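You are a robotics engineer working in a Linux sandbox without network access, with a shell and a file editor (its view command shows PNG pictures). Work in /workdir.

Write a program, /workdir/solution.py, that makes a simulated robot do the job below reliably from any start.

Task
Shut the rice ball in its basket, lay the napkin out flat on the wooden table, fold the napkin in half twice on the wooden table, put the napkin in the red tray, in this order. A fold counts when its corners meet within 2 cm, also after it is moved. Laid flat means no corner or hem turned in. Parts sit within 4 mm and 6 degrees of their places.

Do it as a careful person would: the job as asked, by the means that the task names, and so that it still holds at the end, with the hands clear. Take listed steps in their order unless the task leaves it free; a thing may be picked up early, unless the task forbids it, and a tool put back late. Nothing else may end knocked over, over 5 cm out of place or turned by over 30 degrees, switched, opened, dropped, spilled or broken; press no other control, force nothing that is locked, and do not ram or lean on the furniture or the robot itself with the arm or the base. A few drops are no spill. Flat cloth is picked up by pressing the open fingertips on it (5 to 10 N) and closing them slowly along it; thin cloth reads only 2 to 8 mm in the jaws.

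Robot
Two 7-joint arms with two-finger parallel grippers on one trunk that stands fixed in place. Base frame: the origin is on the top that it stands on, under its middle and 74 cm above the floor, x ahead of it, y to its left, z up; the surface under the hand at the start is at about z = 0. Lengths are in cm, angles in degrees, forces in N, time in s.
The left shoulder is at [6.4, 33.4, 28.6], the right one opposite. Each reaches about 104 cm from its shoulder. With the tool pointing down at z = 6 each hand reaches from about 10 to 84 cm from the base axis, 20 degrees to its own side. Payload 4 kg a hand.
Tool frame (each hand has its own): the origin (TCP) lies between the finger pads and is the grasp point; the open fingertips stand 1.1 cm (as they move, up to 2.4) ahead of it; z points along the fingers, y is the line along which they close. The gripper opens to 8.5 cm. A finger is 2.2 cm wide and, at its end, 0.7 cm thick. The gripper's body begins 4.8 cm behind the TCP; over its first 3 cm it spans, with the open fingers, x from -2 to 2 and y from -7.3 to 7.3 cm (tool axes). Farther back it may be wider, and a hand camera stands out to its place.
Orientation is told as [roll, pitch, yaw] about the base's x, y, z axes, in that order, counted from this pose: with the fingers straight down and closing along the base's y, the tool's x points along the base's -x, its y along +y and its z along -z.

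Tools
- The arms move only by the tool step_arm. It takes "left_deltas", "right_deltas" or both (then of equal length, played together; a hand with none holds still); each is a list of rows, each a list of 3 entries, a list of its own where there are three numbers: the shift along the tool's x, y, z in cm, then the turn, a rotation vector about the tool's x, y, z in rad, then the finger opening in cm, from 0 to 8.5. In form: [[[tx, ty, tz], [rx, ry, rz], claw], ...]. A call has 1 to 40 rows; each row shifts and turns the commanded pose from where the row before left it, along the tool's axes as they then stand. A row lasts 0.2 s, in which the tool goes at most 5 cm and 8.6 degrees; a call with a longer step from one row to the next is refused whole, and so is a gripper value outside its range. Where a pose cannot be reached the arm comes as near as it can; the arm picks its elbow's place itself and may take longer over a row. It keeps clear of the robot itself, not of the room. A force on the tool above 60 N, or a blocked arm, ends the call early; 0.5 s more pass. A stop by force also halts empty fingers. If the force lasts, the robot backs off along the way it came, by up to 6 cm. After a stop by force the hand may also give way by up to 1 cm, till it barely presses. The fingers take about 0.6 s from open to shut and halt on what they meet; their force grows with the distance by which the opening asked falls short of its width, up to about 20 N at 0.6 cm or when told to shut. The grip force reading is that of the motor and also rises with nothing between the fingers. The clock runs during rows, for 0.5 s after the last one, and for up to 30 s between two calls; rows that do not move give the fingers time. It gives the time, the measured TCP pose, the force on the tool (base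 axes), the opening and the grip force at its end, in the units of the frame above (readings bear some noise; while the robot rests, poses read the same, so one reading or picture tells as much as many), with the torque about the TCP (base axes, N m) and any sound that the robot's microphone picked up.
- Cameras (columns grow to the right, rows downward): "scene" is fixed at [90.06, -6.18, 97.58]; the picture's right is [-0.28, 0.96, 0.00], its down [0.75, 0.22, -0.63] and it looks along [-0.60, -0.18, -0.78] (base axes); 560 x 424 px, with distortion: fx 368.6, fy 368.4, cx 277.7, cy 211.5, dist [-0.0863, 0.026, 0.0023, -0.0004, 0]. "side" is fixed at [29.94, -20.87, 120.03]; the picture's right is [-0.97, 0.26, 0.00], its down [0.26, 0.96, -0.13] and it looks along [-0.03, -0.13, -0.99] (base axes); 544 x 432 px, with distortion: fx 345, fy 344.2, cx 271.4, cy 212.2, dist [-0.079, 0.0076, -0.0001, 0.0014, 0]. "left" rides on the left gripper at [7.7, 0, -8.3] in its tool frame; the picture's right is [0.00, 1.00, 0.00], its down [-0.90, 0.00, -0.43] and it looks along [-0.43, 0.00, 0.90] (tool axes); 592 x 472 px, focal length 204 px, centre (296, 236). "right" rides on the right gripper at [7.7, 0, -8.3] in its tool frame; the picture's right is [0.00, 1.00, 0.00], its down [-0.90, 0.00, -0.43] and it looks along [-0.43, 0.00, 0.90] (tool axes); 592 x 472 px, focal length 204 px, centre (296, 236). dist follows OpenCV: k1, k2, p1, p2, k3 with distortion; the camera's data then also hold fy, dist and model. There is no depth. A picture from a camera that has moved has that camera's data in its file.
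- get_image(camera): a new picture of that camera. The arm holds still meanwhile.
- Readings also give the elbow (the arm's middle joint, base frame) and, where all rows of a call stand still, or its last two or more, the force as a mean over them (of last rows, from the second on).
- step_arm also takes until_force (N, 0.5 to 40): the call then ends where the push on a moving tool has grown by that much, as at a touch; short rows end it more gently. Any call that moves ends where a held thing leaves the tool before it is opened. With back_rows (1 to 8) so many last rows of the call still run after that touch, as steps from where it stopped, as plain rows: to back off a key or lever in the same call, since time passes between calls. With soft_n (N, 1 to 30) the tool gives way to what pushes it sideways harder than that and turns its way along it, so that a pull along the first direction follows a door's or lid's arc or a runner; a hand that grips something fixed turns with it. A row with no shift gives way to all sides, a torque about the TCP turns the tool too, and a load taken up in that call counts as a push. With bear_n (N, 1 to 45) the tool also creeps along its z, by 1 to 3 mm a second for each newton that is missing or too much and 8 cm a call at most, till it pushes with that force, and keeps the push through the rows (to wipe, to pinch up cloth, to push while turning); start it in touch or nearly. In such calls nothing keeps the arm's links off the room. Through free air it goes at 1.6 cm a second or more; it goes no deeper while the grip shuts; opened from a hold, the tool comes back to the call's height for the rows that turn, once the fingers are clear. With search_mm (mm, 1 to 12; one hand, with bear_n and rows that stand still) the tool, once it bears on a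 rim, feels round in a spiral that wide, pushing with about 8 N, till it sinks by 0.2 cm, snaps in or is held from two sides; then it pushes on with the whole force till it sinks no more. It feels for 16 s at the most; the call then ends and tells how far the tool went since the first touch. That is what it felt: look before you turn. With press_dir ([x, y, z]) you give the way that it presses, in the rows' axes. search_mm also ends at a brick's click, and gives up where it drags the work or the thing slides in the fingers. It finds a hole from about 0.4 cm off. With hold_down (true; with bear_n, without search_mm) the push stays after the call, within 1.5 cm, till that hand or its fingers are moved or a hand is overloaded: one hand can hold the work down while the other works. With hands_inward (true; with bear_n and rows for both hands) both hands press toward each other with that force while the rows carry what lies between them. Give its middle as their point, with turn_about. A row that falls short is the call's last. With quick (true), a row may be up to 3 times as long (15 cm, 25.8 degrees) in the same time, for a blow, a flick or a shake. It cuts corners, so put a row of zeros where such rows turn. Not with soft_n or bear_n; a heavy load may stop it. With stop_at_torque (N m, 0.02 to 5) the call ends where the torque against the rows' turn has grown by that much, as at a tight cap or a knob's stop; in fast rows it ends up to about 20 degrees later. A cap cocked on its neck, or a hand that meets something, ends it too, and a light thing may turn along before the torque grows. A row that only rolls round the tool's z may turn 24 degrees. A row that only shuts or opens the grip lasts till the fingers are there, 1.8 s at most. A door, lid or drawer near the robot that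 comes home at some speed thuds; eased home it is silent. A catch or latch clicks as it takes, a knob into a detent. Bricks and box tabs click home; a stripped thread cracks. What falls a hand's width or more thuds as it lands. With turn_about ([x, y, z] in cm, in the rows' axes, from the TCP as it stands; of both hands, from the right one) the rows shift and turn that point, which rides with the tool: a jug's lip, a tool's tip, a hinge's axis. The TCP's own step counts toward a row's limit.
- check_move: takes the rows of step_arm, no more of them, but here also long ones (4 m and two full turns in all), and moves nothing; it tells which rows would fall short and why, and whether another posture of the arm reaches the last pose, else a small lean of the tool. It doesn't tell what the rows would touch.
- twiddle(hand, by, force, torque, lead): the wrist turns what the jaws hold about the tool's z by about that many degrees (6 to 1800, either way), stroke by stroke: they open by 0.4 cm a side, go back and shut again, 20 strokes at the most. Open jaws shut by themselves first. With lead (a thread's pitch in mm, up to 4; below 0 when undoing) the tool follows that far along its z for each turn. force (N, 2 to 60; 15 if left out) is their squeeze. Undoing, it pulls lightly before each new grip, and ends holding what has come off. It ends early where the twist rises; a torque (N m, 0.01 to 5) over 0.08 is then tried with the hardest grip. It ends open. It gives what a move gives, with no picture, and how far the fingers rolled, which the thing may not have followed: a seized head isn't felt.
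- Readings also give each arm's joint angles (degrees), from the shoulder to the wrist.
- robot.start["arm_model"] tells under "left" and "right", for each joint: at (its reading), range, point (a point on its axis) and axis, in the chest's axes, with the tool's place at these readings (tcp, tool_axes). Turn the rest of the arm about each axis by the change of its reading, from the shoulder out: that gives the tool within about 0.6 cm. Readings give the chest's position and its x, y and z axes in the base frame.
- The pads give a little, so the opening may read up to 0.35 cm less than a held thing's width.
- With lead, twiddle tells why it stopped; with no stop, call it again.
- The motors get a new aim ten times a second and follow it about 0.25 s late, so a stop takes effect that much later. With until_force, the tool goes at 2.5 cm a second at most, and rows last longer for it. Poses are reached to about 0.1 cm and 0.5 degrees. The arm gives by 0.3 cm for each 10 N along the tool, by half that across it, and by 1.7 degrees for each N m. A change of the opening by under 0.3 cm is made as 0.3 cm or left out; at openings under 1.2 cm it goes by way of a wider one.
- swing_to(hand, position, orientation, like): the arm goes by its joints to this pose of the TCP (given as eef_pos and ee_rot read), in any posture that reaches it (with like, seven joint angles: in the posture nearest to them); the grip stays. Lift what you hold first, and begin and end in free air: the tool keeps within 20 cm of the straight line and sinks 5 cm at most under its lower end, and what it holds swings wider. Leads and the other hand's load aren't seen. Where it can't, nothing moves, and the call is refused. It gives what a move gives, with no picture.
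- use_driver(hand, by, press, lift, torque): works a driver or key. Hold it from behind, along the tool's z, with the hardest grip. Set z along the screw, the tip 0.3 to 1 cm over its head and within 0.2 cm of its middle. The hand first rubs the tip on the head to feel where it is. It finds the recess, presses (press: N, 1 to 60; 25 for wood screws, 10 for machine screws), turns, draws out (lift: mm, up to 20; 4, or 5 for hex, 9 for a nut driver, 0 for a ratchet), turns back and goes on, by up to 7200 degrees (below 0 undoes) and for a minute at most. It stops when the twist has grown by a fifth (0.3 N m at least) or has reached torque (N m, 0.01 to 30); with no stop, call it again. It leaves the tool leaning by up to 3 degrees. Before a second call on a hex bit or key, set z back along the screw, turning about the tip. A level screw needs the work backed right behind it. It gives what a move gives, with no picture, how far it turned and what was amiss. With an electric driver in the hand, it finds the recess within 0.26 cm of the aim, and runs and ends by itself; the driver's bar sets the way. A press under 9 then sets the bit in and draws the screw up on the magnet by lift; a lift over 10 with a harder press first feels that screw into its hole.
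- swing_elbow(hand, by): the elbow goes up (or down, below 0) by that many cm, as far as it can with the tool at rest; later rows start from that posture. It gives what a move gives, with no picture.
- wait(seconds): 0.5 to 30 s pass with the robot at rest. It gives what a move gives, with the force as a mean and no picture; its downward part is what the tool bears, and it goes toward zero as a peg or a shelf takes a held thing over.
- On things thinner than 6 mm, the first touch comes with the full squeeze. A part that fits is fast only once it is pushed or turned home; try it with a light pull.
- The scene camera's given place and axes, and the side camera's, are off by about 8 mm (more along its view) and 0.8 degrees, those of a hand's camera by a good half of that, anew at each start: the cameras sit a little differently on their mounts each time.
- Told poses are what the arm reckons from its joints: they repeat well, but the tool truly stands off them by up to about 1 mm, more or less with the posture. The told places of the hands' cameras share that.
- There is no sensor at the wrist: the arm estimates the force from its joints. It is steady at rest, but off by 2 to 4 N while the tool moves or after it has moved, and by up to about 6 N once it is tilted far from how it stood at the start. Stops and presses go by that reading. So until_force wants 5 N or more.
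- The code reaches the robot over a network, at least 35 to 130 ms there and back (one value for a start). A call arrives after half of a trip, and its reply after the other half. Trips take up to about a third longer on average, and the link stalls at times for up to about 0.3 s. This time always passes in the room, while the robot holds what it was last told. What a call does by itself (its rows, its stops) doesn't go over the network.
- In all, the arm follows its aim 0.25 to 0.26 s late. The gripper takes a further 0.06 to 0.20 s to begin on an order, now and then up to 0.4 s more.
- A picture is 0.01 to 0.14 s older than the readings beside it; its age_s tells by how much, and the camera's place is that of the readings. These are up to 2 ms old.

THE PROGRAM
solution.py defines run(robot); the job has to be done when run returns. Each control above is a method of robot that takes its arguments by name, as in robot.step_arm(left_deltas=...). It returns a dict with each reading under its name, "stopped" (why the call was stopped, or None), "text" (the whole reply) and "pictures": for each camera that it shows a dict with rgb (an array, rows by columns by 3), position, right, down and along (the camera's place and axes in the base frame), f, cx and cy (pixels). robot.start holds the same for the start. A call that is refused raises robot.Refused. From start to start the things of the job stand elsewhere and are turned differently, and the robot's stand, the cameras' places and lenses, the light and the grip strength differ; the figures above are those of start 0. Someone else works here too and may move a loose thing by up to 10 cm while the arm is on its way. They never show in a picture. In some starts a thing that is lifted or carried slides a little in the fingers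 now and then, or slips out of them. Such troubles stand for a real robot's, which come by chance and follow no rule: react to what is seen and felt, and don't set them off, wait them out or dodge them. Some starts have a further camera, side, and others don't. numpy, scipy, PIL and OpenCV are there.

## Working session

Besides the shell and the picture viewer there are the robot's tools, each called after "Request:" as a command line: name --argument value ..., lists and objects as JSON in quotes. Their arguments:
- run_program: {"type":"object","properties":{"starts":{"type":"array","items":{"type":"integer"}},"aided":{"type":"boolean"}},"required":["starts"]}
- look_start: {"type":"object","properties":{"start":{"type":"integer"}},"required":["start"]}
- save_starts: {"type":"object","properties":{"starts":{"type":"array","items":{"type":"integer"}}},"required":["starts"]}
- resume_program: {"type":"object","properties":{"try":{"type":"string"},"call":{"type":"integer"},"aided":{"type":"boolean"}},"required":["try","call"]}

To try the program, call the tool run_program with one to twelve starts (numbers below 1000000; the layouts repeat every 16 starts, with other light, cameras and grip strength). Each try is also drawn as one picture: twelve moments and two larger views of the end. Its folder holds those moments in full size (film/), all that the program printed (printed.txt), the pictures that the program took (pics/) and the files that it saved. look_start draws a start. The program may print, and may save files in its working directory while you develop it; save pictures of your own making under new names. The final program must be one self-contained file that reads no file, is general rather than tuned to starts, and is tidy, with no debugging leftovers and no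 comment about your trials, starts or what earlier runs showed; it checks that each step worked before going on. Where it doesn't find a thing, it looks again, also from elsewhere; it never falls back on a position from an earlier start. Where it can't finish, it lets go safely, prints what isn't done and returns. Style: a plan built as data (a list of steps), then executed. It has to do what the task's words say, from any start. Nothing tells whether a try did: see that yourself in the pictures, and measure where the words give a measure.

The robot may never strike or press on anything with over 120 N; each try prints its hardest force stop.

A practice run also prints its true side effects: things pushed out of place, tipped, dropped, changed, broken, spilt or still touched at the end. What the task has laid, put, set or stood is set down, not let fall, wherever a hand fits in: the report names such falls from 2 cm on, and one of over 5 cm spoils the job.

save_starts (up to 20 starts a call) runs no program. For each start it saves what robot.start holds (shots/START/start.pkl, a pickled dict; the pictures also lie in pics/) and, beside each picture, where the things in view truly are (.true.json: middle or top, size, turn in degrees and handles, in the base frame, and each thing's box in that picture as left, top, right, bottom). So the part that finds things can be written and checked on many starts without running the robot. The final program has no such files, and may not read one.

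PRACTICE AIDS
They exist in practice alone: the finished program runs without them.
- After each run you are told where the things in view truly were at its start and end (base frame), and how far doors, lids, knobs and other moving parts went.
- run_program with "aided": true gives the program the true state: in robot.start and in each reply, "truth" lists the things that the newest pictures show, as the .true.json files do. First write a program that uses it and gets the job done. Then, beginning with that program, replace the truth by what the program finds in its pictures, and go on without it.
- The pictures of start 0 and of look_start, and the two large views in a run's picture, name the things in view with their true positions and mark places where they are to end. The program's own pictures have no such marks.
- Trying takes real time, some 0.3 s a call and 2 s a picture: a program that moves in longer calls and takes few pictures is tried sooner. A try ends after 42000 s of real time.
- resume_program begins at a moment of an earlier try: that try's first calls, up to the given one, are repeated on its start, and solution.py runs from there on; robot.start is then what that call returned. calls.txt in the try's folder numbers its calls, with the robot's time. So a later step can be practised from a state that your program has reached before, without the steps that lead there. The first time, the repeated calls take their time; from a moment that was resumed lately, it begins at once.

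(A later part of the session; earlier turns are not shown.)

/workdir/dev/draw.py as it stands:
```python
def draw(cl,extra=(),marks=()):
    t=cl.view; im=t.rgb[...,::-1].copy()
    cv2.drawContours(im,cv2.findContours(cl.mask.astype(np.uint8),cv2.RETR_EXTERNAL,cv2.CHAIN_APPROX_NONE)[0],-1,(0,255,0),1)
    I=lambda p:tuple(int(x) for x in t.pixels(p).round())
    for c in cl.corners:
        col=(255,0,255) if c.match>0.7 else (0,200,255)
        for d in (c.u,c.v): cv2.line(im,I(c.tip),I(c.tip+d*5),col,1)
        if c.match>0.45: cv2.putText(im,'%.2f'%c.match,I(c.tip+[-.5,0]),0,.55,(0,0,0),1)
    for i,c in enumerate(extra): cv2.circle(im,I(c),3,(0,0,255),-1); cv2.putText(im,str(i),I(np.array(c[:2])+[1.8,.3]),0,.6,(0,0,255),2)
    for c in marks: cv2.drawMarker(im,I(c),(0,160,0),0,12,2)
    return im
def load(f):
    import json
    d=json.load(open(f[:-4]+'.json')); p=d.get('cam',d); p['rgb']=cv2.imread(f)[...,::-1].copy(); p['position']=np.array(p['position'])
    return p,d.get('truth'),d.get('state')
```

```bash
cd /workdir; for s in 128 129 130 131 133 134 135 140; do echo "== $s"; grep -E 'MARK V|ST |PINCH|STEP (fold|gather|put_in)|MARK (edge|corner)' runs/058_start$s/log.txt | sed -n '/STEP fold_once/,$p;/MARK V/p' | cut -c1-140; done
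```

```text
== 128
   MARK V {'lean': 0.0,'gather': 0}
STEP fold_once True t=296 call 160
   ST strip 35.6/35.6 (-17.8 0.0|0.7) (17.8 -0.1|0.2) (17.4 0.0|0.2) (-17.4 0.2|0.7) o0.49 t1.3
   MARK edge left -0.30
   MARK edge right -0.19
   PINCH [0.27,0.46] bias [-1.7,1.9]
   ST raised 24.7/23.3 (-11.4 0.1|7.6) (11.9 -0.0|0.2) (11.4 0.1|0.2) (-11.4 -0.4|8.4) o0.37 t9.5
   ST down 3.9/3.4 (-1.4 -0.1|1.4) (1.9 0.1|0.3) (1.5 0.2|0.2) (-1.4 -0.6|2.2) o0.25 t3.4
   ST swept 2.6/2.6 (-2.1 -0.1|0.5) (0.5 0.1|0.2) (0.1 0.2|0.2) (-0.0 -0.6|1.1) o0.26 t1.7
STEP fold_again True t=330 call 179
   MARK corner right [0.4,-0.2]
   PINCH [0.34] bias [2.3]
   MARK corner left [0.1,0.9]
   PINCH [0.42] bias [0.3]
   ST pinched 3.1/0.8 (-0.2 -0.2|4.1) (-0.2 -0.4|1.0) (0.3 0.2|1.1) (0.2 0.2|1.5) o0.18 t4.9
   ST lifted 3.2/0.8 (-0.3 -0.2|9.2) (-0.1 -0.3|6.0) (0.2 0.2|6.1) (0.2 0.2|6.5) o0.15 t9.5
   ST hung 3.3/0.8 (-0.4 -0.2|22.2) (-0.2 -0.3|18.9) (0.2 0.2|19.0) (0.1 0.4|19.4) o0.09 t22.9
   ST laid 3.2/0.7 (-0.1 -0.2|5.0) (-0.1 -0.4|1.8) (0.2 0.2|1.9) (0.2 0.2|2.3) o0.18 t5.3
   ST tray 2.8/0.9 (0.0 0.2|3.2) (-0.4 -0.2|0.5) (0.5 -0.1|0.8) (0.0 0.6|1.3) o0.22 t4.7
STEP put_in_tray True t=398 call 222
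== 129
   MARK V {'lean': 2.5,'gather': 0}
STEP fold_once True t=381 call 209
   ST strip 35.5/35.5 (17.8 -0.1|0.5) (17.4 -0.0|0.5) (-17.4 0.0|1.6) (-17.7 0.2|0.1) o0.51 t1.6
   MARK edge left -0.06
   MARK edge right -0.03
   PINCH [0.24,0.41] bias [0.0,0.4]
   ST raised 25.1/23.2 (11.8 -0.0|0.5) (11.4 0.1|0.5) (-11.5 0.1|10.0) (-11.4 -0.5|7.0) o0.36 t10.0
   ST down 5.5/4.2 (2.3 -0.1|0.1) (1.9 0.0|0.1) (-1.9 0.2|3.6) (-1.9 -0.6|0.9) o0.25 t3.7
   ST swept 2.1/1.6 (0.1 -0.1|0.1) (-0.1 0.1|0.1) (0.8 0.0|0.1) (-0.6 -0.7|1.5) o0.26 t2.0
STEP fold_again True t=417 call 228
   MARK corner right [0.2,-0.4]
   PINCH [0.41] bias [0.3]
   MARK corner left [0.3,0.9]
   PINCH [0.36] bias [0.7]
   ST pinched 3.0/1.5 (0.1 0.1|0.1) (-0.1 -0.1|0.5) (0.8 0.7|1.5) (-0.2 -0.4|3.0) o0.19 t4.9
   ST lifted 3.1/1.5 (0.2 0.1|5.1) (-0.2 -0.0|5.5) (0.8 0.8|6.6) (-0.2 -0.3|8.1) o0.16 t8.8
   ST hung 3.1/1.5 (0.2 0.1|17.9) (-0.2 -0.1|18.4) (0.8 0.7|19.4) (-0.2 -0.4|20.9) o0.11 t21.7
   ST laid 3.1/1.5 (0.1 0.1|0.9) (-0.2 -0.1|1.3) (0.8 0.7|2.4) (-0.2 -0.4|3.9) o0.19 t5.1
   ST tray 1.8/1.4 (-0.0 0.1|0.5) (-0.1 -0.2|0.7) (1.3 0.0|1.0) (0.1 0.0|2.3) o0.25 t2.9
STEP put_in_tray True t=494 call 277
== 130
   MARK V {'lean': 0.0,'gather': 1}
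STEP fold_once True t=281 call 156
   ST strip 35.4/35.4 (-17.2 -0.5|0.1) (-17.9 0.4|0.1) (17.2 0.1|0.1) (17.5 -0.1|0.1) o0.50 t1.2
   MARK edge left -0.38
   MARK edge right -0.23
   PINCH [0.41,0.41] bias [0.1,0.9]
   ST raised 23.7/22.6 (-11.2 -0.6|6.9) (-11.2 0.4|7.1) (11.2 0.1|0.1) (11.4 -0.1|0.1) o0.36 t8.7
   ST down 2.9/2.8 (-1.2 -0.7|0.9) (-1.2 0.3|1.0) (1.2 0.1|0.1) (1.4 -0.1|0.1) o0.25 t2.7
   ST swept 1.8/1.6 (-0.4 -0.9|1.6) (0.7 0.2|1.4) (-0.1 0.1|0.1) (0.1 -0.1|0.1) o0.25 t2.0
STEP fold_again True t=317 call 175
   MARK corner left [-0.2,-0.0]
   PINCH [0.43] bias [-0.1]
   ST gathered 3.3/1.6 (-0.9 -0.5|3.4) (0.4 0.5|2.3) (0.0 0.1|0.5) (-0.1 -0.1|0.2) o0.23 t3.4
   ST let go 2.7/1.2 (-0.9 -0.6|2.7) (0.1 0.1|2.4) (0.0 0.1|0.7) (0.0 -0.1|0.2) o0.25 t2.7
STEP gather_corners True t=348 call 191
   MARK corner right [0.6,0.0]
   PINCH [0.41] bias [0.5]
   MARK corner left [-0.1,0.6]
   PINCH [0.41] bias [-0.7]
   ST pinched 3.2/1.5 (0.2 0.2|3.4) (1.0 0.3|2.5) (-0.2 -0.2|0.7) (-0.4 -0.3|0.3) o0.17 t4.7
   ST lifted 3.3/1.5 (0.2 0.2|8.4) (1.0 0.3|7.5) (-0.2 -0.2|5.6) (-0.4 -0.3|5.2) o0.14 t9.0
   ST hung 3.2/1.5 (0.2 0.1|21.2) (1.0 0.2|20.3) (-0.2 -0.2|18.5) (-0.4 -0.4|18.1) o0.09 t21.9
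   ST laid 3.2/1.5 (0.2 0.2|4.1) (1.0 0.3|3.2) (-0.2 -0.1|1.4) (-0.4 -0.3|1.0) o0.17 t5.1
   ST tray 3.0/2.4 (1.0 -0.4|2.6) (1.2 0.1|1.8) (-1.1 0.1|1.1) (-1.2 -0.2|0.5) o0.23 t3.0
STEP put_in_tray True t=418 call 234
== 131
   MARK V {'lean': 2.5,'gather': 1}
STEP fold_once True t=316 call 181
   ST strip 35.2/35.2 (-17.3 0.4|1.5) (17.8 0.1|1.1) (17.3 -0.3|0.7) (-17.4 -0.1|0.9) o0.51 t1.5
   MARK edge left -0.46
   MARK edge right -0.35
   PINCH [0.23,0.33] bias [-0.3,-1.3]
   ST raised 24.9/23.3 (-11.4 -0.3|9.9) (11.9 0.6|1.1) (11.5 0.1|0.7) (-11.4 -0.1|9.0) o0.37 t9.9
   ST down 4.9/4.1 (-1.8 -0.4|3.7) (2.2 0.6|1.1) (1.8 0.2|0.7) (-1.8 -0.2|2.8) o0.25 t3.7
   ST swept 3.2/3.2 (1.2 -0.6|0.6) (0.2 0.2|1.0) (-0.2 -0.2|0.6) (-1.8 0.3|0.4) o0.26 t1.9
STEP fold_again False t=350 call 200
   MARK corner left [0.5,0.8]
   PINCH [0.33] bias [0.4]
   ST gathered 2.1/1.9 (0.6 0.4|0.9) (0.2 0.2|1.3) (-0.2 -0.2|1.1) (-0.9 -0.7|1.7) o0.24 t3.5
   ST let go 2.6/2.5 (1.1 -0.6|0.3) (0.3 0.1|1.0) (-0.3 -0.1|0.8) (-1.3 0.2|0.7) o0.26 t1.8
STEP gather_corners True t=378 call 216
   MARK corner right [0.1,-0.6]
   PINCH [0.36] bias [-1.0]
   MARK corner left [0.7,1.1]
   PINCH [0.4] bias [0.2]
   ST pinched 2.3/1.3 (0.8 0.5|1.0) (0.1 0.0|0.4) (-0.3 -0.2|0.1) (-0.0 -0.0|2.4) o0.19 t5.2
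   ST lifted 2.3/1.2 (0.8 0.4|6.0) (0.1 0.0|5.5) (-0.2 -0.3|5.2) (-0.0 0.0|7.5) o0.16 t9.5
   ST hung 2.3/1.3 (0.8 0.5|19.0) (0.1 0.0|18.4) (-0.4 -0.2|18.1) (-0.1 0.0|20.4) o0.11 t23.1
   ST laid 2.3/1.3 (0.8 0.4|1.7) (0.0 0.1|1.2) (-0.4 -0.2|0.9) (-0.0 -0.1|3.2) o0.18 t5.4
   ST tray 1.7/1.6 (1.1 0.1|1.0) (0.0 -0.0|0.9) (-0.5 -0.2|0.6) (0.0 0.4|2.1) o0.22 t4.1
STEP put_in_tray True t=452 call 262
== 133
   MARK V {'lean': 2.5,'gather': 0}
STEP fold_once True t=296 call 163
   ST strip 35.6/35.6 (-17.6 -0.0|1.1) (17.6 -0.3|1.2) (17.7 0.1|0.4) (-17.9 0.1|0.1) o0.50 t1.2
   MARK edge left -0.73
   MARK edge right -0.24
   PINCH [0.79,0.33] bias [-1.2,-1.0]
   ST raised 25.0/23.8 (-11.9 0.0|8.2) (11.9 -0.4|1.3) (12.0 0.1|0.5) (-11.9 -0.0|6.9) o0.36 t8.6
   ST down 4.7/4.4 (-2.2 0.0|2.1) (2.1 0.0|1.1) (2.2 0.3|0.4) (-2.2 -0.1|0.9) o0.25 t2.5
   ST swept 2.3/1.1 (-0.2 -0.1|1.2) (0.4 0.1|0.7) (0.2 0.2|0.1) (-0.6 -0.4|2.1) o0.26 t2.1
STEP fold_again True t=341 call 182
   MARK corner right [0.1,-0.1]
   PINCH [0.92] bias [-1.0]
   MARK corner left [-0.2,0.5]
   PINCH [0.73] bias [1.0]
   ST pinched 5.6/2.6 (-0.3 -0.6|2.4) (0.3 0.6|1.8) (0.7 1.0|0.1) (-1.0 -1.0|5.0) o0.18 t5.0
   ST lifted 6.0/3.7 (-0.4 -0.6|7.1) (0.3 0.6|6.5) (1.1 1.0|5.1) (-1.4 -1.7|9.8) o0.16 t9.8
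   ST hung 6.0/4.1 (-0.2 -0.6|20.2) (0.2 0.6|19.7) (1.1 1.1|18.3) (-2.2 -1.2|22.7) o0.11 t22.7
   ST laid 6.1/3.3 (-0.3 -0.6|3.0) (0.3 0.7|2.2) (1.3 0.6|0.5) (-1.2 -1.5|5.7) o0.19 t5.7
   ST tray 5.3/2.7 (-0.1 -0.8|1.5) (0.1 0.8|1.1) (0.0 1.6|0.5) (-1.1 -0.9|5.0) o0.25 t5.0
STEP put_in_tray True t=412 call 225
== 134
   MARK V {'lean': 0.0,'gather': 1}
STEP fold_once True t=300 call 158
   ST strip 35.9/35.9 (-18.0 -0.4|0.1) (17.7 0.0|0.1) (17.9 0.2|0.3) (-17.7 0.0|0.4) o0.51 t1.3
   MARK edge left -0.96
   MARK edge right -0.14
   PINCH [1.08,0.85] bias [0.2,0.4]
   ST raised 25.6/24.2 (-11.8 -1.2|6.8) (11.9 -0.1|0.1) (12.1 0.2|0.3) (-12.1 0.0|8.5) o0.37 t8.7
   ST down 5.1/5.1 (-2.2 -1.6|0.9) (2.2 0.1|0.1) (2.5 0.3|0.3) (-2.2 -0.1|2.2) o0.25 t2.8
   ST swept 1.5/1.3 (-0.8 -0.3|1.1) (-0.0 0.2|0.1) (0.3 0.4|0.3) (0.1 -0.2|1.3) o0.25 t1.7
STEP fold_again True t=339 call 177
   MARK corner left [-0.1,0.5]
   PINCH [0.32] bias [0.7]
   ST gathered 3.0/0.4 (-0.1 0.0|3.1) (0.1 0.0|0.1) (0.3 0.1|2.4) (-0.1 -0.1|3.1) o0.23 t3.8
   ST let go 2.8/1.2 (-0.4 0.3|2.3) (0.3 -0.6|0.1) (-0.3 0.4|2.3) (0.4 -0.3|2.9) o0.25 t2.9
STEP gather_corners True t=364 call 193
   MARK corner right [-0.4,0.0]
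   PINCH [0.37] bias [0.6]
   MARK corner left [-0.8,0.9]
   PINCH [0.39] bias [0.3]
   ST pinched 2.9/0.8 (-0.1 0.1|2.5) (-0.4 -0.5|0.1) (0.1 -0.1|2.7) (0.2 0.1|2.9) o0.17 t4.7
   ST lifted 2.9/0.9 (-0.1 0.1|7.6) (-0.5 -0.5|5.1) (0.0 -0.1|7.8) (0.1 0.2|7.9) o0.15 t9.1
   ST hung 3.0/0.9 (-0.1 0.1|20.3) (-0.4 -0.5|17.8) (0.1 -0.1|20.5) (0.2 0.2|20.7) o0.10 t21.9
   ST laid 2.9/0.9 (-0.0 0.1|3.3) (-0.4 -0.6|0.8) (0.1 -0.1|3.5) (0.2 0.1|3.6) o0.18 t5.0
   ST tray 3.2/2.4 (-0.5 0.8|2.7) (0.0 -1.5|0.5) (0.0 -0.4|2.6) (0.2 0.4|3.1) o0.24 t3.8
STEP put_in_tray True t=433 call 236
== 135
   MARK V {'lean': 2.5,'gather': 1}
STEP fold_once True t=395 call 206
   ST strip 35.7/35.7 (-17.5 -0.1|0.1) (-17.4 0.3|0.1) (18.2 0.0|0.2) (17.4 0.0|0.1) o0.51 t1.1
   MARK edge left -0.39
   MARK edge right -0.10
   PINCH [0.18,0.22] bias [0.3,0.2]
   ST raised 33.9/33.9 (-11.2 -0.0|7.2) (-21.3 -5.7|0.5) (12.1 0.0|0.2) (11.2 0.1|0.1) o0.42 t8.8
   ST down 21.9/21.8 (-1.5 -0.1|1.0) (-17.0 -9.9|2.5) (2.3 0.1|0.3) (1.6 0.1|0.2) o0.27 t2.6
   ST swept 21.5/21.4 (-1.0 -0.4|1.4) (-16.8 -10.6|2.5) (1.6 0.4|0.2) (1.0 0.6|0.1) o0.25 t2.5
STEP fold_again True t=432 call 225
   MARK corner left [1.0,0.2]
   PINCH [0.22] bias [1.2]
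   ST gathered 20.2/20.0 (-0.4 -0.4|2.2) (-16.2 -9.1|2.6) (1.1 1.0|0.3) (0.5 0.5|1.1) o0.24 t3.4
   ST let go 20.8/20.7 (-1.1 -0.1|1.6) (-16.5 -9.8|2.5) (1.5 0.4|0.5) (1.1 0.0|0.7) o0.25 t2.5
STEP gather_corners True t=466 call 241
   MARK corner right [0.3,-0.4]
   PINCH [0.37] bias [-0.3]
   MARK corner left [0.2,2.1]
   PINCH [0.41] bias [-0.4]
   ST pinched 19.1/19.0 (-0.6 -0.6|2.3) (-15.4 -8.5|2.4) (1.1 0.9|0.6) (0.6 0.6|1.0) o0.18 t4.4
   ST lifted 16.2/15.9 (-0.6 -0.6|7.1) (-11.7 -8.6|2.7) (1.1 0.9|5.5) (0.6 0.5|5.9) o0.15 t8.6
   ST hung 19.6/15.1 (-0.6 -0.6|20.2) (-5.9 -12.4|6.1) (1.1 1.0|18.6) (0.6 0.6|19.0) o0.10 t21.7
   ST laid 22.4/22.3 (-0.6 -0.6|2.9) (-16.4 -12.9|0.5) (1.1 1.0|1.2) (0.6 0.6|1.6) o0.20 t4.5
   ST tray 24.1/24.1 (-1.2 -0.1|2.3) (-17.6 -14.2|0.5) (1.3 0.7|0.8) (1.2 0.1|1.4) o0.24 t3.5
STEP put_in_tray True t=538 call 284
== 140
   MARK V {'lean': 0.0,'gather': 0}
STEP fold_once True t=273 call 146
   ST strip 36.1/36.1 (-17.3 -0.4|1.1) (17.9 0.0|0.5) (17.3 -0.1|0.1) (-18.2 0.0|0.1) o0.50 t1.1
   MARK edge left -0.83
   MARK edge right -0.48
   PINCH [0.2,0.33] bias [0.3,0.9]
   ST raised 32.3/32.3 (-11.7 0.0|7.0) (12.3 0.1|0.6) (11.7 -0.1|0.1) (-19.1 -7.3|0.1) o0.39 t8.5
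   ST down 17.5/17.5 (-2.1 0.1|0.8) (2.5 0.0|0.6) (2.0 -0.1|0.1) (-12.6 -8.9|1.0) o0.26 t2.3
   ST swept 16.7/16.7 (-0.4 0.3|1.6) (1.1 0.1|0.6) (0.5 -0.1|0.1) (-12.3 -9.9|0.6) o0.25 t2.4
STEP fold_again True t=316 call 165
   MARK corner right [-0.3,-0.6]
   PINCH [1.08] bias [0.6]
   MARK corner left [-1.4,1.0]
   PINCH [0.36] bias [1.6]
   ST pinched 14.1/14.0 (0.0 -0.0|3.4) (0.1 0.1|2.4) (0.0 0.2|1.1) (-11.2 -8.2|0.8) o0.18 t4.7
   ST lifted 14.4/12.7 (0.1 0.0|8.3) (0.1 0.0|7.3) (-0.0 0.2|6.0) (-9.1 -8.7|1.5) o0.17 t9.2
   ST hung 15.1/12.7 (0.0 -0.1|21.3) (0.1 0.1|20.3) (0.0 0.1|18.9) (-8.0 -9.6|12.8) o0.11 t22.1
   ST laid 15.1/15.1 (0.0 -0.0|4.1) (0.0 0.1|3.1) (-0.1 0.2|1.8) (-11.8 -9.3|2.4) o0.19 t5.4
   ST tray 16.6/16.6 (0.2 0.2|2.3) (0.5 0.2|1.1) (-0.2 -0.2|1.1) (-12.8 -9.9|1.4) o0.24 t3.3
STEP put_in_tray True t=386 call 211
```

```bash
cd /workdir && for s in 128 129 130 131 132 133 134 135 140 141 142 143; do echo "== $s"; grep -E 'TRUE|STEP lay_out' runs/058_start$s/log.txt | cut -c1-100 | sed 's/   TRUE //' | tr '\n' ';' ; echo; done
```

```text
== 128
[34.9,31.5,23.9,28.9] [0.6,1.3,0.1,0.1] 0.71;STEP lay_out False t=194 call 114;[33.5,34.0,35.5,34.5] [2.1,0.1,0.1,0.9] 0.95;[35.1,34.8,35.2,34.9] [0.6,0.1,0.1,0.2] 0.98;STEP lay_out True t=257 call 139;
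== 129
[14.2,29.2,32.7,34.4] [0.9,2.0,2.1,0.4] 0.69;STEP lay_out False t=190 call 109;[35.0,34.0,30.2,33.8] [0.1,0.1,2.2,1.1] 0.93;[34.8,33.7,30.8,34.3] [0.1,0.1,1.9,1.0] 0.93;STEP lay_out False t=244 call 137;[34.3,32.3,32.7,34.3] [1.6,0.1,2.0,1.0] 0.92;[34.6,34.5,34.5,34.6] [0.9,0.3,1.8,1.0] 0.98;[35.3,35.1,34.7,34.3] [0.3,0.2,1.9,1.0] 1.00;STEP lay_out False t=299 call 166;[33.5,34.5,34.2,34.6] [0.1,0.1,1.8,0.9] 0.97;[35.0,34.7,34.5,35.1] [0.2,0.1,1.6,0.9] 0.99;STEP lay_out True t=340 call 188;
== 130
[34.6,33.0,33.6,34.9] [1.1,0.1,0.1,0.1] 0.94;[34.0,34.1,34.7,34.8] [1.0,0.1,0.1,0.1] 0.95;[34.7,33.5,34.8,35.4] [1.0,0.1,0.1,0.1] 0.96;STEP lay_out True t=246 call 137;
== 131
[30.1,34.6,33.9,30.1] [1.0,0.1,0.1,0.1] 0.93;[30.6,34.8,34.2,30.6] [0.9,0.1,0.1,0.1] 0.95;[30.5,35.0,35.2,32.3] [0.8,0.1,0.1,0.1] 0.96;STEP lay_out False t=228 call 133;[33.9,34.6,33.5,31.3] [0.9,0.1,0.1,0.1] 0.94;[34.0,35.0,34.3,32.6] [0.8,0.1,0.1,0.1] 0.97;[33.6,35.1,35.2,33.7] [0.9,0.1,0.1,0.1] 0.97;STEP lay_out True t=281 call 162;
== 132
[34.0,20.0,32.6,34.3] [0.1,1.2,2.1,0.1] 0.83;STEP lay_out False t=213 call 119;[34.6,30.7,31.1,33.9] [0.1,0.1,1.8,0.2] 0.93;[34.9,30.3,31.9,35.3] [0.1,0.1,0.9,0.2] 0.96;[35.1,30.8,31.4,34.9] [0.1,0.1,0.9,0.2] 0.96;STEP lay_out False t=277 call 156;[34.9,30.9,31.3,34.9] [0.1,0.1,1.6,0.1] 0.95;[34.7,30.7,32.0,35.5] [0.1,0.1,0.7,0.1] 0.97;[35.1,31.0,31.4,35.2] [0.1,0.1,0.9,0.1] 0.96;STEP lay_out False t=335 call 188;[35.1,30.9,31.3,34.5] [0.1,0.1,1.7,0.9] 0.96;[34.7,30.7,32.1,35.1] [0.1,0.1,0.8,0.9] 0.96;[35.1,30.9,31.4,34.7] [0.1,0.1,1.0,0.9] 0.96;STEP lay_out False t=387 call 217;[34.5,31.8,30.9,33.0] [0.1,0.2,1.7,2.3] 0.95;[34.5,31.5,31.6,34.8] [0.1,0.2,0.8,1.3] 0.97;[34.9,31.0,31.5,34.5] [0.1,0.1,1.0,1.2] 0.96;STEP lay_out False t=444 call 249;
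== 133
[33.8,31.0,33.3,34.9] [1.1,0.1,0.2,0.1] 0.87;[34.6,31.2,34.3,35.6] [1.0,0.1,0.3,0.1] 0.89;STEP lay_out False t=215 call 120;[35.0,34.5,33.0,35.0] [1.0,1.2,0.3,0.1] 0.96;[35.3,35.1,33.8,35.5] [0.9,1.1,0.3,0.1] 0.98;STEP lay_out True t=257 call 142;
== 134
[35.2,32.0,35.0,21.2] [0.7,1.0,0.1,0.1] 0.84;STEP lay_out False t=197 call 112;[34.5,33.7,35.6,35.1] [1.2,1.5,0.2,0.1] 0.96;[35.2,34.4,35.4,35.5] [0.7,1.5,0.2,0.1] 0.99;STEP lay_out True t=261 call 137;
== 135
[27.8,31.9,34.4,35.5] [1.3,0.1,0.1,0.1] 0.84;STEP lay_out False t=218 call 122;[31.2,34.9,34.5,33.1] [0.2,0.1,0.2,1.1] 0.90;[32.6,35.1,35.4,34.9] [0.1,0.1,0.2,0.1] 0.94;[32.7,34.7,35.4,35.6] [0.2,0.1,0.2,0.1] 0.98;STEP lay_out False t=294 call 154;[32.2,34.6,31.6,33.7] [0.2,0.1,0.3,0.1] 0.94;[34.8,34.9,32.5,34.7] [0.1,0.1,0.4,0.1] 0.96;[34.9,34.9,35.6,35.3] [0.1,0.1,0.4,0.1] 0.98;STEP lay_out True t=355 call 185;
== 140
[33.8,34.0,33.5,34.5] [1.5,0.6,1.5,0.4] 0.94;[34.7,34.9,34.5,34.8] [1.1,0.1,1.3,0.4] 0.98;STEP lay_out True t=236 call 125;
== 141
[34.3,30.4,26.5,35.7] [0.1,2.0,0.1,0.1] 0.81;STEP lay_out False t=198 call 112;[30.1,34.7,35.7,34.4] [1.1,0.1,0.1,0.1] 0.94;[32.3,35.2,35.6,34.3] [0.1,0.1,0.1,0.1] 0.98;[32.7,35.3,35.6,34.4] [0.1,0.1,0.1,0.1] 0.99;STEP lay_out False t=275 call 144;[29.1,31.0,18.1,25.1] [0.1,0.2,1.0,0.1] 0.48;STEP lay_out False t=353 call 185;[29.5,31.0,17.9,26.2] [0.1,0.2,0.6,0.1] 0.49;STEP lay_out False t=375 call 195;[28.2,33.3,34.2,33.7] [0.9,1.5,0.1,1.5] 0.85;STEP lay_out False t=466 call 234;
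== 142
[34.5,30.0,30.6,34.1] [1.1,0.3,1.2,0.2] 0.80;STEP lay_out False t=196 call 111;[34.2,30.9,29.8,31.9] [1.1,0.1,0.9,0.4] 0.79;STEP lay_out False t=242 call 131;[28.9,32.6,26.1,29.8] [0.7,0.6,1.9,2.3] 0.68;STEP lay_out False t=276 call 148;[31.8,23.9,29.8,24.0] [1.7,0.1,0.6,1.4] 0.67;STEP lay_out False t=321 call 175;[31.3,28.6,32.8,34.7] [1.7,0.9,0.2,1.5] 0.88;[33.8,31.6,33.5,35.0] [2.0,1.2,0.3,0.8] 0.96;[33.5,31.6,34.7,35.1] [2.1,1.2,0.2,0.8] 0.97;STEP lay_out False t=379 call 207;
== 143
[31.6,24.9,34.8,19.3] [0.1,0.9,0.1,0.1] 0.72;STEP lay_out False t=194 call 112;[34.9,24.2,33.4,19.8] [0.1,1.1,0.1,0.1] 0.73;STEP lay_out False t=243 call 130;[35.0,27.8,31.1,34.2] [0.1,0.1,1.7,0.1] 0.88;[34.7,29.5,32.0,34.6] [0.1,0.1,1.5,0.1] 0.92;STEP lay_out False t=334 call 175;[33.8,32.3,32.2,33.8] [0.1,0.1,1.6,0.1] 0.94;[35.3,32.0,33.2,34.9] [0.1,0.1,1.6,0.1] 0.97;[35.3,32.7,32.9,34.6] [0.1,0.1,1.6,0.1] 0.98;STEP lay_out False t=409 call 209;[32.3,34.3,34.4,34.1] [0.1,0.1,1.5,0.1] 0.96;[32.8,34.8,34.1,33.9] [0.1,0.1,1.5,0.1] 0.98;[32.8,34.8,33.9,33.6] [0.1,0.1,1.5,0.1] 0.98;STEP lay_out False t=476 call 241;
```

```bash
cd /workdir && for f in dev/e2[4-9].py dev/e3?.py; do echo "## $f"; head -c 330 $f; echo; done; cat dev/seq.py dev/pm.py dev/crop.py | head -70
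```

```text
## dev/e24.py
def fold2(job, v):
    rig = job.rig
    goal, start = job.cloth.ends()
    way, outside, K = unit(goal.mean(0) - start.mean(0)), v.get('out',0.4), Pinch(*v.get('K',EDGE))
    across = unit(start[1]-start[0]); a,b = v.get('inset',(4.2,0.9))
    edges = {'left': start[0]+across*a, 'right': start[1]-across*b}
    yaws = {'left': h
## dev/e25.py
def run(robot):
    job=resumed(robot); rig=job.rig; f=V.get('f',0)
    if f<1:
        make_room(job); find_napkin(job); log('   MARK once', fold_once(job), rig.robot.n); mismatch('')
    else: job.view_cloth(C(),46. if f==1 else 30.,24.,.2)
    if f<2: log('   MARK twice', fold_again(job), rig.robot.n)
    if V.get('T',1): put
## dev/e26.py
def run(robot):
    job=resumed(robot); rig=job.rig; c=own(); f=c[np.argsort(-c[:,0])[:2]]; log('   MARK corners',f)
    edge=np.array([f[:,0].max()+V.get('dx',0.),f[:,1].max()+V.get('inset',1.3)]); way=np.array([-1.,0]); K=Pinch(*V.get('K',EDGE)); h='left'
    # observer
    tilt=np.radians(14); z=np.r_[toward(66)*np.cos(tilt),
## dev/e27.py
def run(robot):
    robot=Spy(robot); rig=Rig(robot)
    def pair(half,yl,yr,ll,lr,z=12.):
        return {'left':tip_pose((35,half),z,yl,(0,-ll)),'right':tip_pose((35,-half),z,yr,(0,lr))}
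    for gap,yl,yr,ll,lr in ((0,180,180,0,0),(4,180,180,0,0),(0,180,180,10,10),(4,180,180,3,20),(4,180,180,3,30),(0,180,180,20,20),(4,270,180,
## dev/e28.py
def border_offset(picture, point, along, inward, z=0.3):
    view = TopView(picture, point, 7.0, z, step=0.05)
    steps = np.arange(-2 * CHECK + 0.025, 2 * CHECK, 0.05)
    strip = point + np.outer(np.arange(0.6, 2.6, 0.1), inward)
    shade = view.at(view.warmth, strip[:, None] + np.outer(steps, along)).mean(0)
    wave = shad
## dev/e29.py
def run(robot):
    job=resumed(robot); rig=job.rig; job.view_cloth(C(),46.,24.,.2)
    rear,front=job.cloth.ends(); along=unit(front[1]-rear[1]); w=left_of(along); h='right'
    for k,t in enumerate(V['T']):
        t=dict(dict(op=4.,press=8.,step=.4,clear=.5,lean=3.,skew=0.,lean2=None),**t)
        edge=rear[1]+along*(V.get('x
## dev/e30.py
def run(robot):
    job=resumed(robot); rig=job.rig; h='right'
    for name,depth in V['T']:
        job.view_cloth(C(),30.,16.,.3); rear,front=job.cloth.ends()
        tip={'K1':rear[0],'K3':rear[1],'K0':front[0],'K2':front[1]}[name]
        inward=toward(np.round((heading(job.cloth.middle-tip)-45)/90)*90+45); op=min(8.5,2*(dep
## dev/e31.py
SIDE={'left':1,'right':-1}
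def squeeze(job,hand,tip,inward,depth,drift=None,z=.3):
    rig=job.rig; K=Pinch(min(8.5,2*(depth+1.1)+1.2),6.,.5)
    grip=rig.reachable(hand,tip+inward*depth,0.,heading(inward)); hover(rig,{hand:grip},K.opening,10.)
    cloth=job.cloth_below(hand,z); near=cloth.outline[np.linalg.norm(cloth.outline-ti
## dev/e32.py
def run(robot):
    job=resumed(robot); rig=job.rig; h='right'
    if V.get('Z'):
        for spot,tag in (((35,-14),'table'),((35,2),'two')):
            g=tip_pose(spot,0.,180.); hover(rig,{h:g},4.); b=touch_down(rig,{h:g},4.)[h]; rig.fingers([h],[4.]*10,bear_n=8+b); s=rig.state
            log('   MARK',tag,'%.3f'%s[h+'_eef_p
"""seq.py out cols [run dir]: scene pictures (cropped) and the overhead views of a try, in order"""
import sys,glob,re,cv2,numpy as np
d=sys.argv[3] if len(sys.argv)>3 else sorted(glob.glob('/workdir/runs/*'))[-1]; L=open(d+'/log.txt').read().split('\n'); T=[]; view=False
for l in L[2:]:
    if l.startswith('   VIEW'): view=True
    m=re.match(r'#(\d+) pic (\w+)',l)
    if m and int(m[1])>1:
        im=cv2.imread('%s/p%03d_%s.png'%(d,int(m[1]),m[2]))
        if m[2]=='scene': T.append(cv2.resize(im[120:380,190:450],(340,340),interpolation=cv2.INTER_CUBIC))
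        elif view: T.append(cv2.resize(im[10:270,166:426],(340,340),interpolation=cv2.INTER_CUBIC)); view=False
c=int(sys.argv[2])
while len(T)%c: T.append(0*T[0])
cv2.imwrite(sys.argv[1],np.vstack([np.hstack(T[i:i+c]) for i in range(0,len(T),c)]))
#!/usr/bin/env python3
"""pm.py out cols width files..."""
import sys,cv2,numpy as np,os
out,cols,w=sys.argv[1],int(sys.argv[2]),int(sys.argv[3])
ims=[]
h=None
for f in sys.argv[4:]:
    im=cv2.imread(f) if os.path.exists(f) else np.zeros((100,100,3),np.uint8)
    if h is None: h=int(im.shape[0]*w/im.shape[1])
    im=cv2.resize(im,(w,h),interpolation=cv2.INTER_AREA if im.shape[1]>w else cv2.INTER_CUBIC)
    p=f.split('/'); lab=(p[1].split('_start')[-1]+' ' if p[0]=='runs' else '')+os.path.basename(f)[:-4]
    cv2.putText(im,lab,(3,14),0,0.5,(0,0,0),3); cv2.putText(im,lab,(3,14),0,0.5,(0,255,0),1)
    ims.append(im)
while len(ims)%cols: ims.append(np.zeros_like(ims[0]))
cv2.imwrite(out,np.vstack([np.hstack(ims[i:i+cols]) for i in range(0,len(ims),cols)]))
"""crop.py out cols tile  run:start:pic[:half[:dx:dy | cN]] ... : top views with the outline"""
exec(open('/workdir/dev/off.py').read())
out,cols,w=sys.argv[1],int(sys.argv[2]),int(sys.argv[3]); tiles=[]
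for a in sys.argv[4:]:
    a=a.split(':'); d='runs/%s_start%s'%(a[0],a[1])
    for l,pic,cal in events(d):
        if pic and int(pic[0].split('/p')[-1][:3])==int(a[2]): break
    p,T,st=picture_of(pic,cal); half=float(a[3]) if len(a)>3 else 22.; oc=np.array(T['napkin']['own_corners'])
    c=oc[int(a[4][1:])][:2] if len(a)>4 else np.array(T['napkin']['centre'][:2])
    if half<12: im=TopView(p,c,half,.2,half*2/w).rgb[...,::-1].copy(); [cv2.circle(im,tuple(int(x) for x in ((o[:2]-c+half)/half/2*w)[::-1]),3,(0,0,255),-1) for o in oc]
    else: im=draw(cloth_of(p,T,half,centre=c,tray=False,least=12.),oc)
    im=cv2.resize(im,(w,w),interpolation=cv2.INTER_AREA); cv2.putText(im,':'.join(a[1:3]),(3,14),0,.5,(0,0,0),3); cv2.putText(im,':'.join(a[1:3]),(3,14),0,.5,(0,255,0),1); tiles.append(im)
while len(tiles)%cols: tiles.append(0*tiles[0])
cv2.imwrite(out,np.vstack([np.hstack(tiles[i:i+cols]) for i in range(0,len(tiles),cols)]))
```

```bash
cd /workdir; ls runs/058_start128 | tail -32 | tr '\n' ' '; grep -E "pic (left|right)" runs/058_start128/log.txt | tail -22 | tr '\n' ' '; cat dev/off.py
```

```text
p217_scene.json p217_scene.png p222_right.json p222_right.png p226_left.json p226_left.png p228_left.json p228_left.png p230_left.json p230_left.png p238_left.json p238_left.png pics printed.txt solution.py v03.png v04.png v05.png v06.png v07.png v08.png v09.png v10.png v11.png v12.png v13.png v14.png v15.png v16.png v17.png v18.png v19.png #150 pic left #151 pic right #160 pic right #164 pic left #165 pic right #172 pic left #174 pic left #179 pic right #182 pic left #184 pic left #186 pic left #194 pic left #197 pic right #205 pic left #212 pic left #215 pic left #216 pic right #222 pic right #226 pic left #228 pic left #230 pic left #238 pic left """offline helpers: exec the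 built solution; iterate logged views"""
import re,glob,json,os,sys
os.chdir('/workdir')
import subprocess
_src=''.join(open(f).read() for f in sorted(glob.glob('src/*.py')))
_src='\n'.join(l for l in _src.split('\n') if not l.rstrip().endswith('#DEV'))
exec(_src); exec(open('dev/draw.py').read())
def events(d):
    """yields (kind, line, last picture file, mounts)"""
    cal={'left':[],'right':[]}; pic=None
    for l in open(d+'/log.txt'):
        m=re.match(r'   CAL (\w+) (\[.*\])',l)
        if m: cal[m[1]].append(np.array(eval(m[2]))/10)
        m=re.match(r'#(\d+) pic (\w+)',l)
        if m: pic=(d+'/p%03d_%s.png'%(int(m[1]),m[2]),m[2])
        yield l,pic,cal
def picture_of(pic,cal):
    p,truth,st=load(pic[0]); h=pic[1]
    if h in cal:
        p=dict(remounted(p,np.mean(cal[h][-2:],0) if cal[h] else np.zeros(3)),gap=st[h+'_finger_gap'])
    return p,truth,st
def cloth_of(p,truth,half=26.,z=.1,centre=None,tray=True,least=60.):
    tb=truth['wooden table']['top']; table=Table(tb[0]+39,tb[1]+69.5)
    view=TopView(p,truth['napkin']['centre'][:2] if centre is None else centre,half,z); al=table.holds(view.grid,1.0)
    for b in ((6.4,33.4),(6.4,-33.4)): al&=np.linalg.norm(view.grid-b,axis=-1)>7
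    if tray: al&=~Tray(np.array(truth['red tray']['centre'][:2]),truth['red tray']['yaw']).covers(view.grid,.7)
    return Cloth.find(view,al,least)
```

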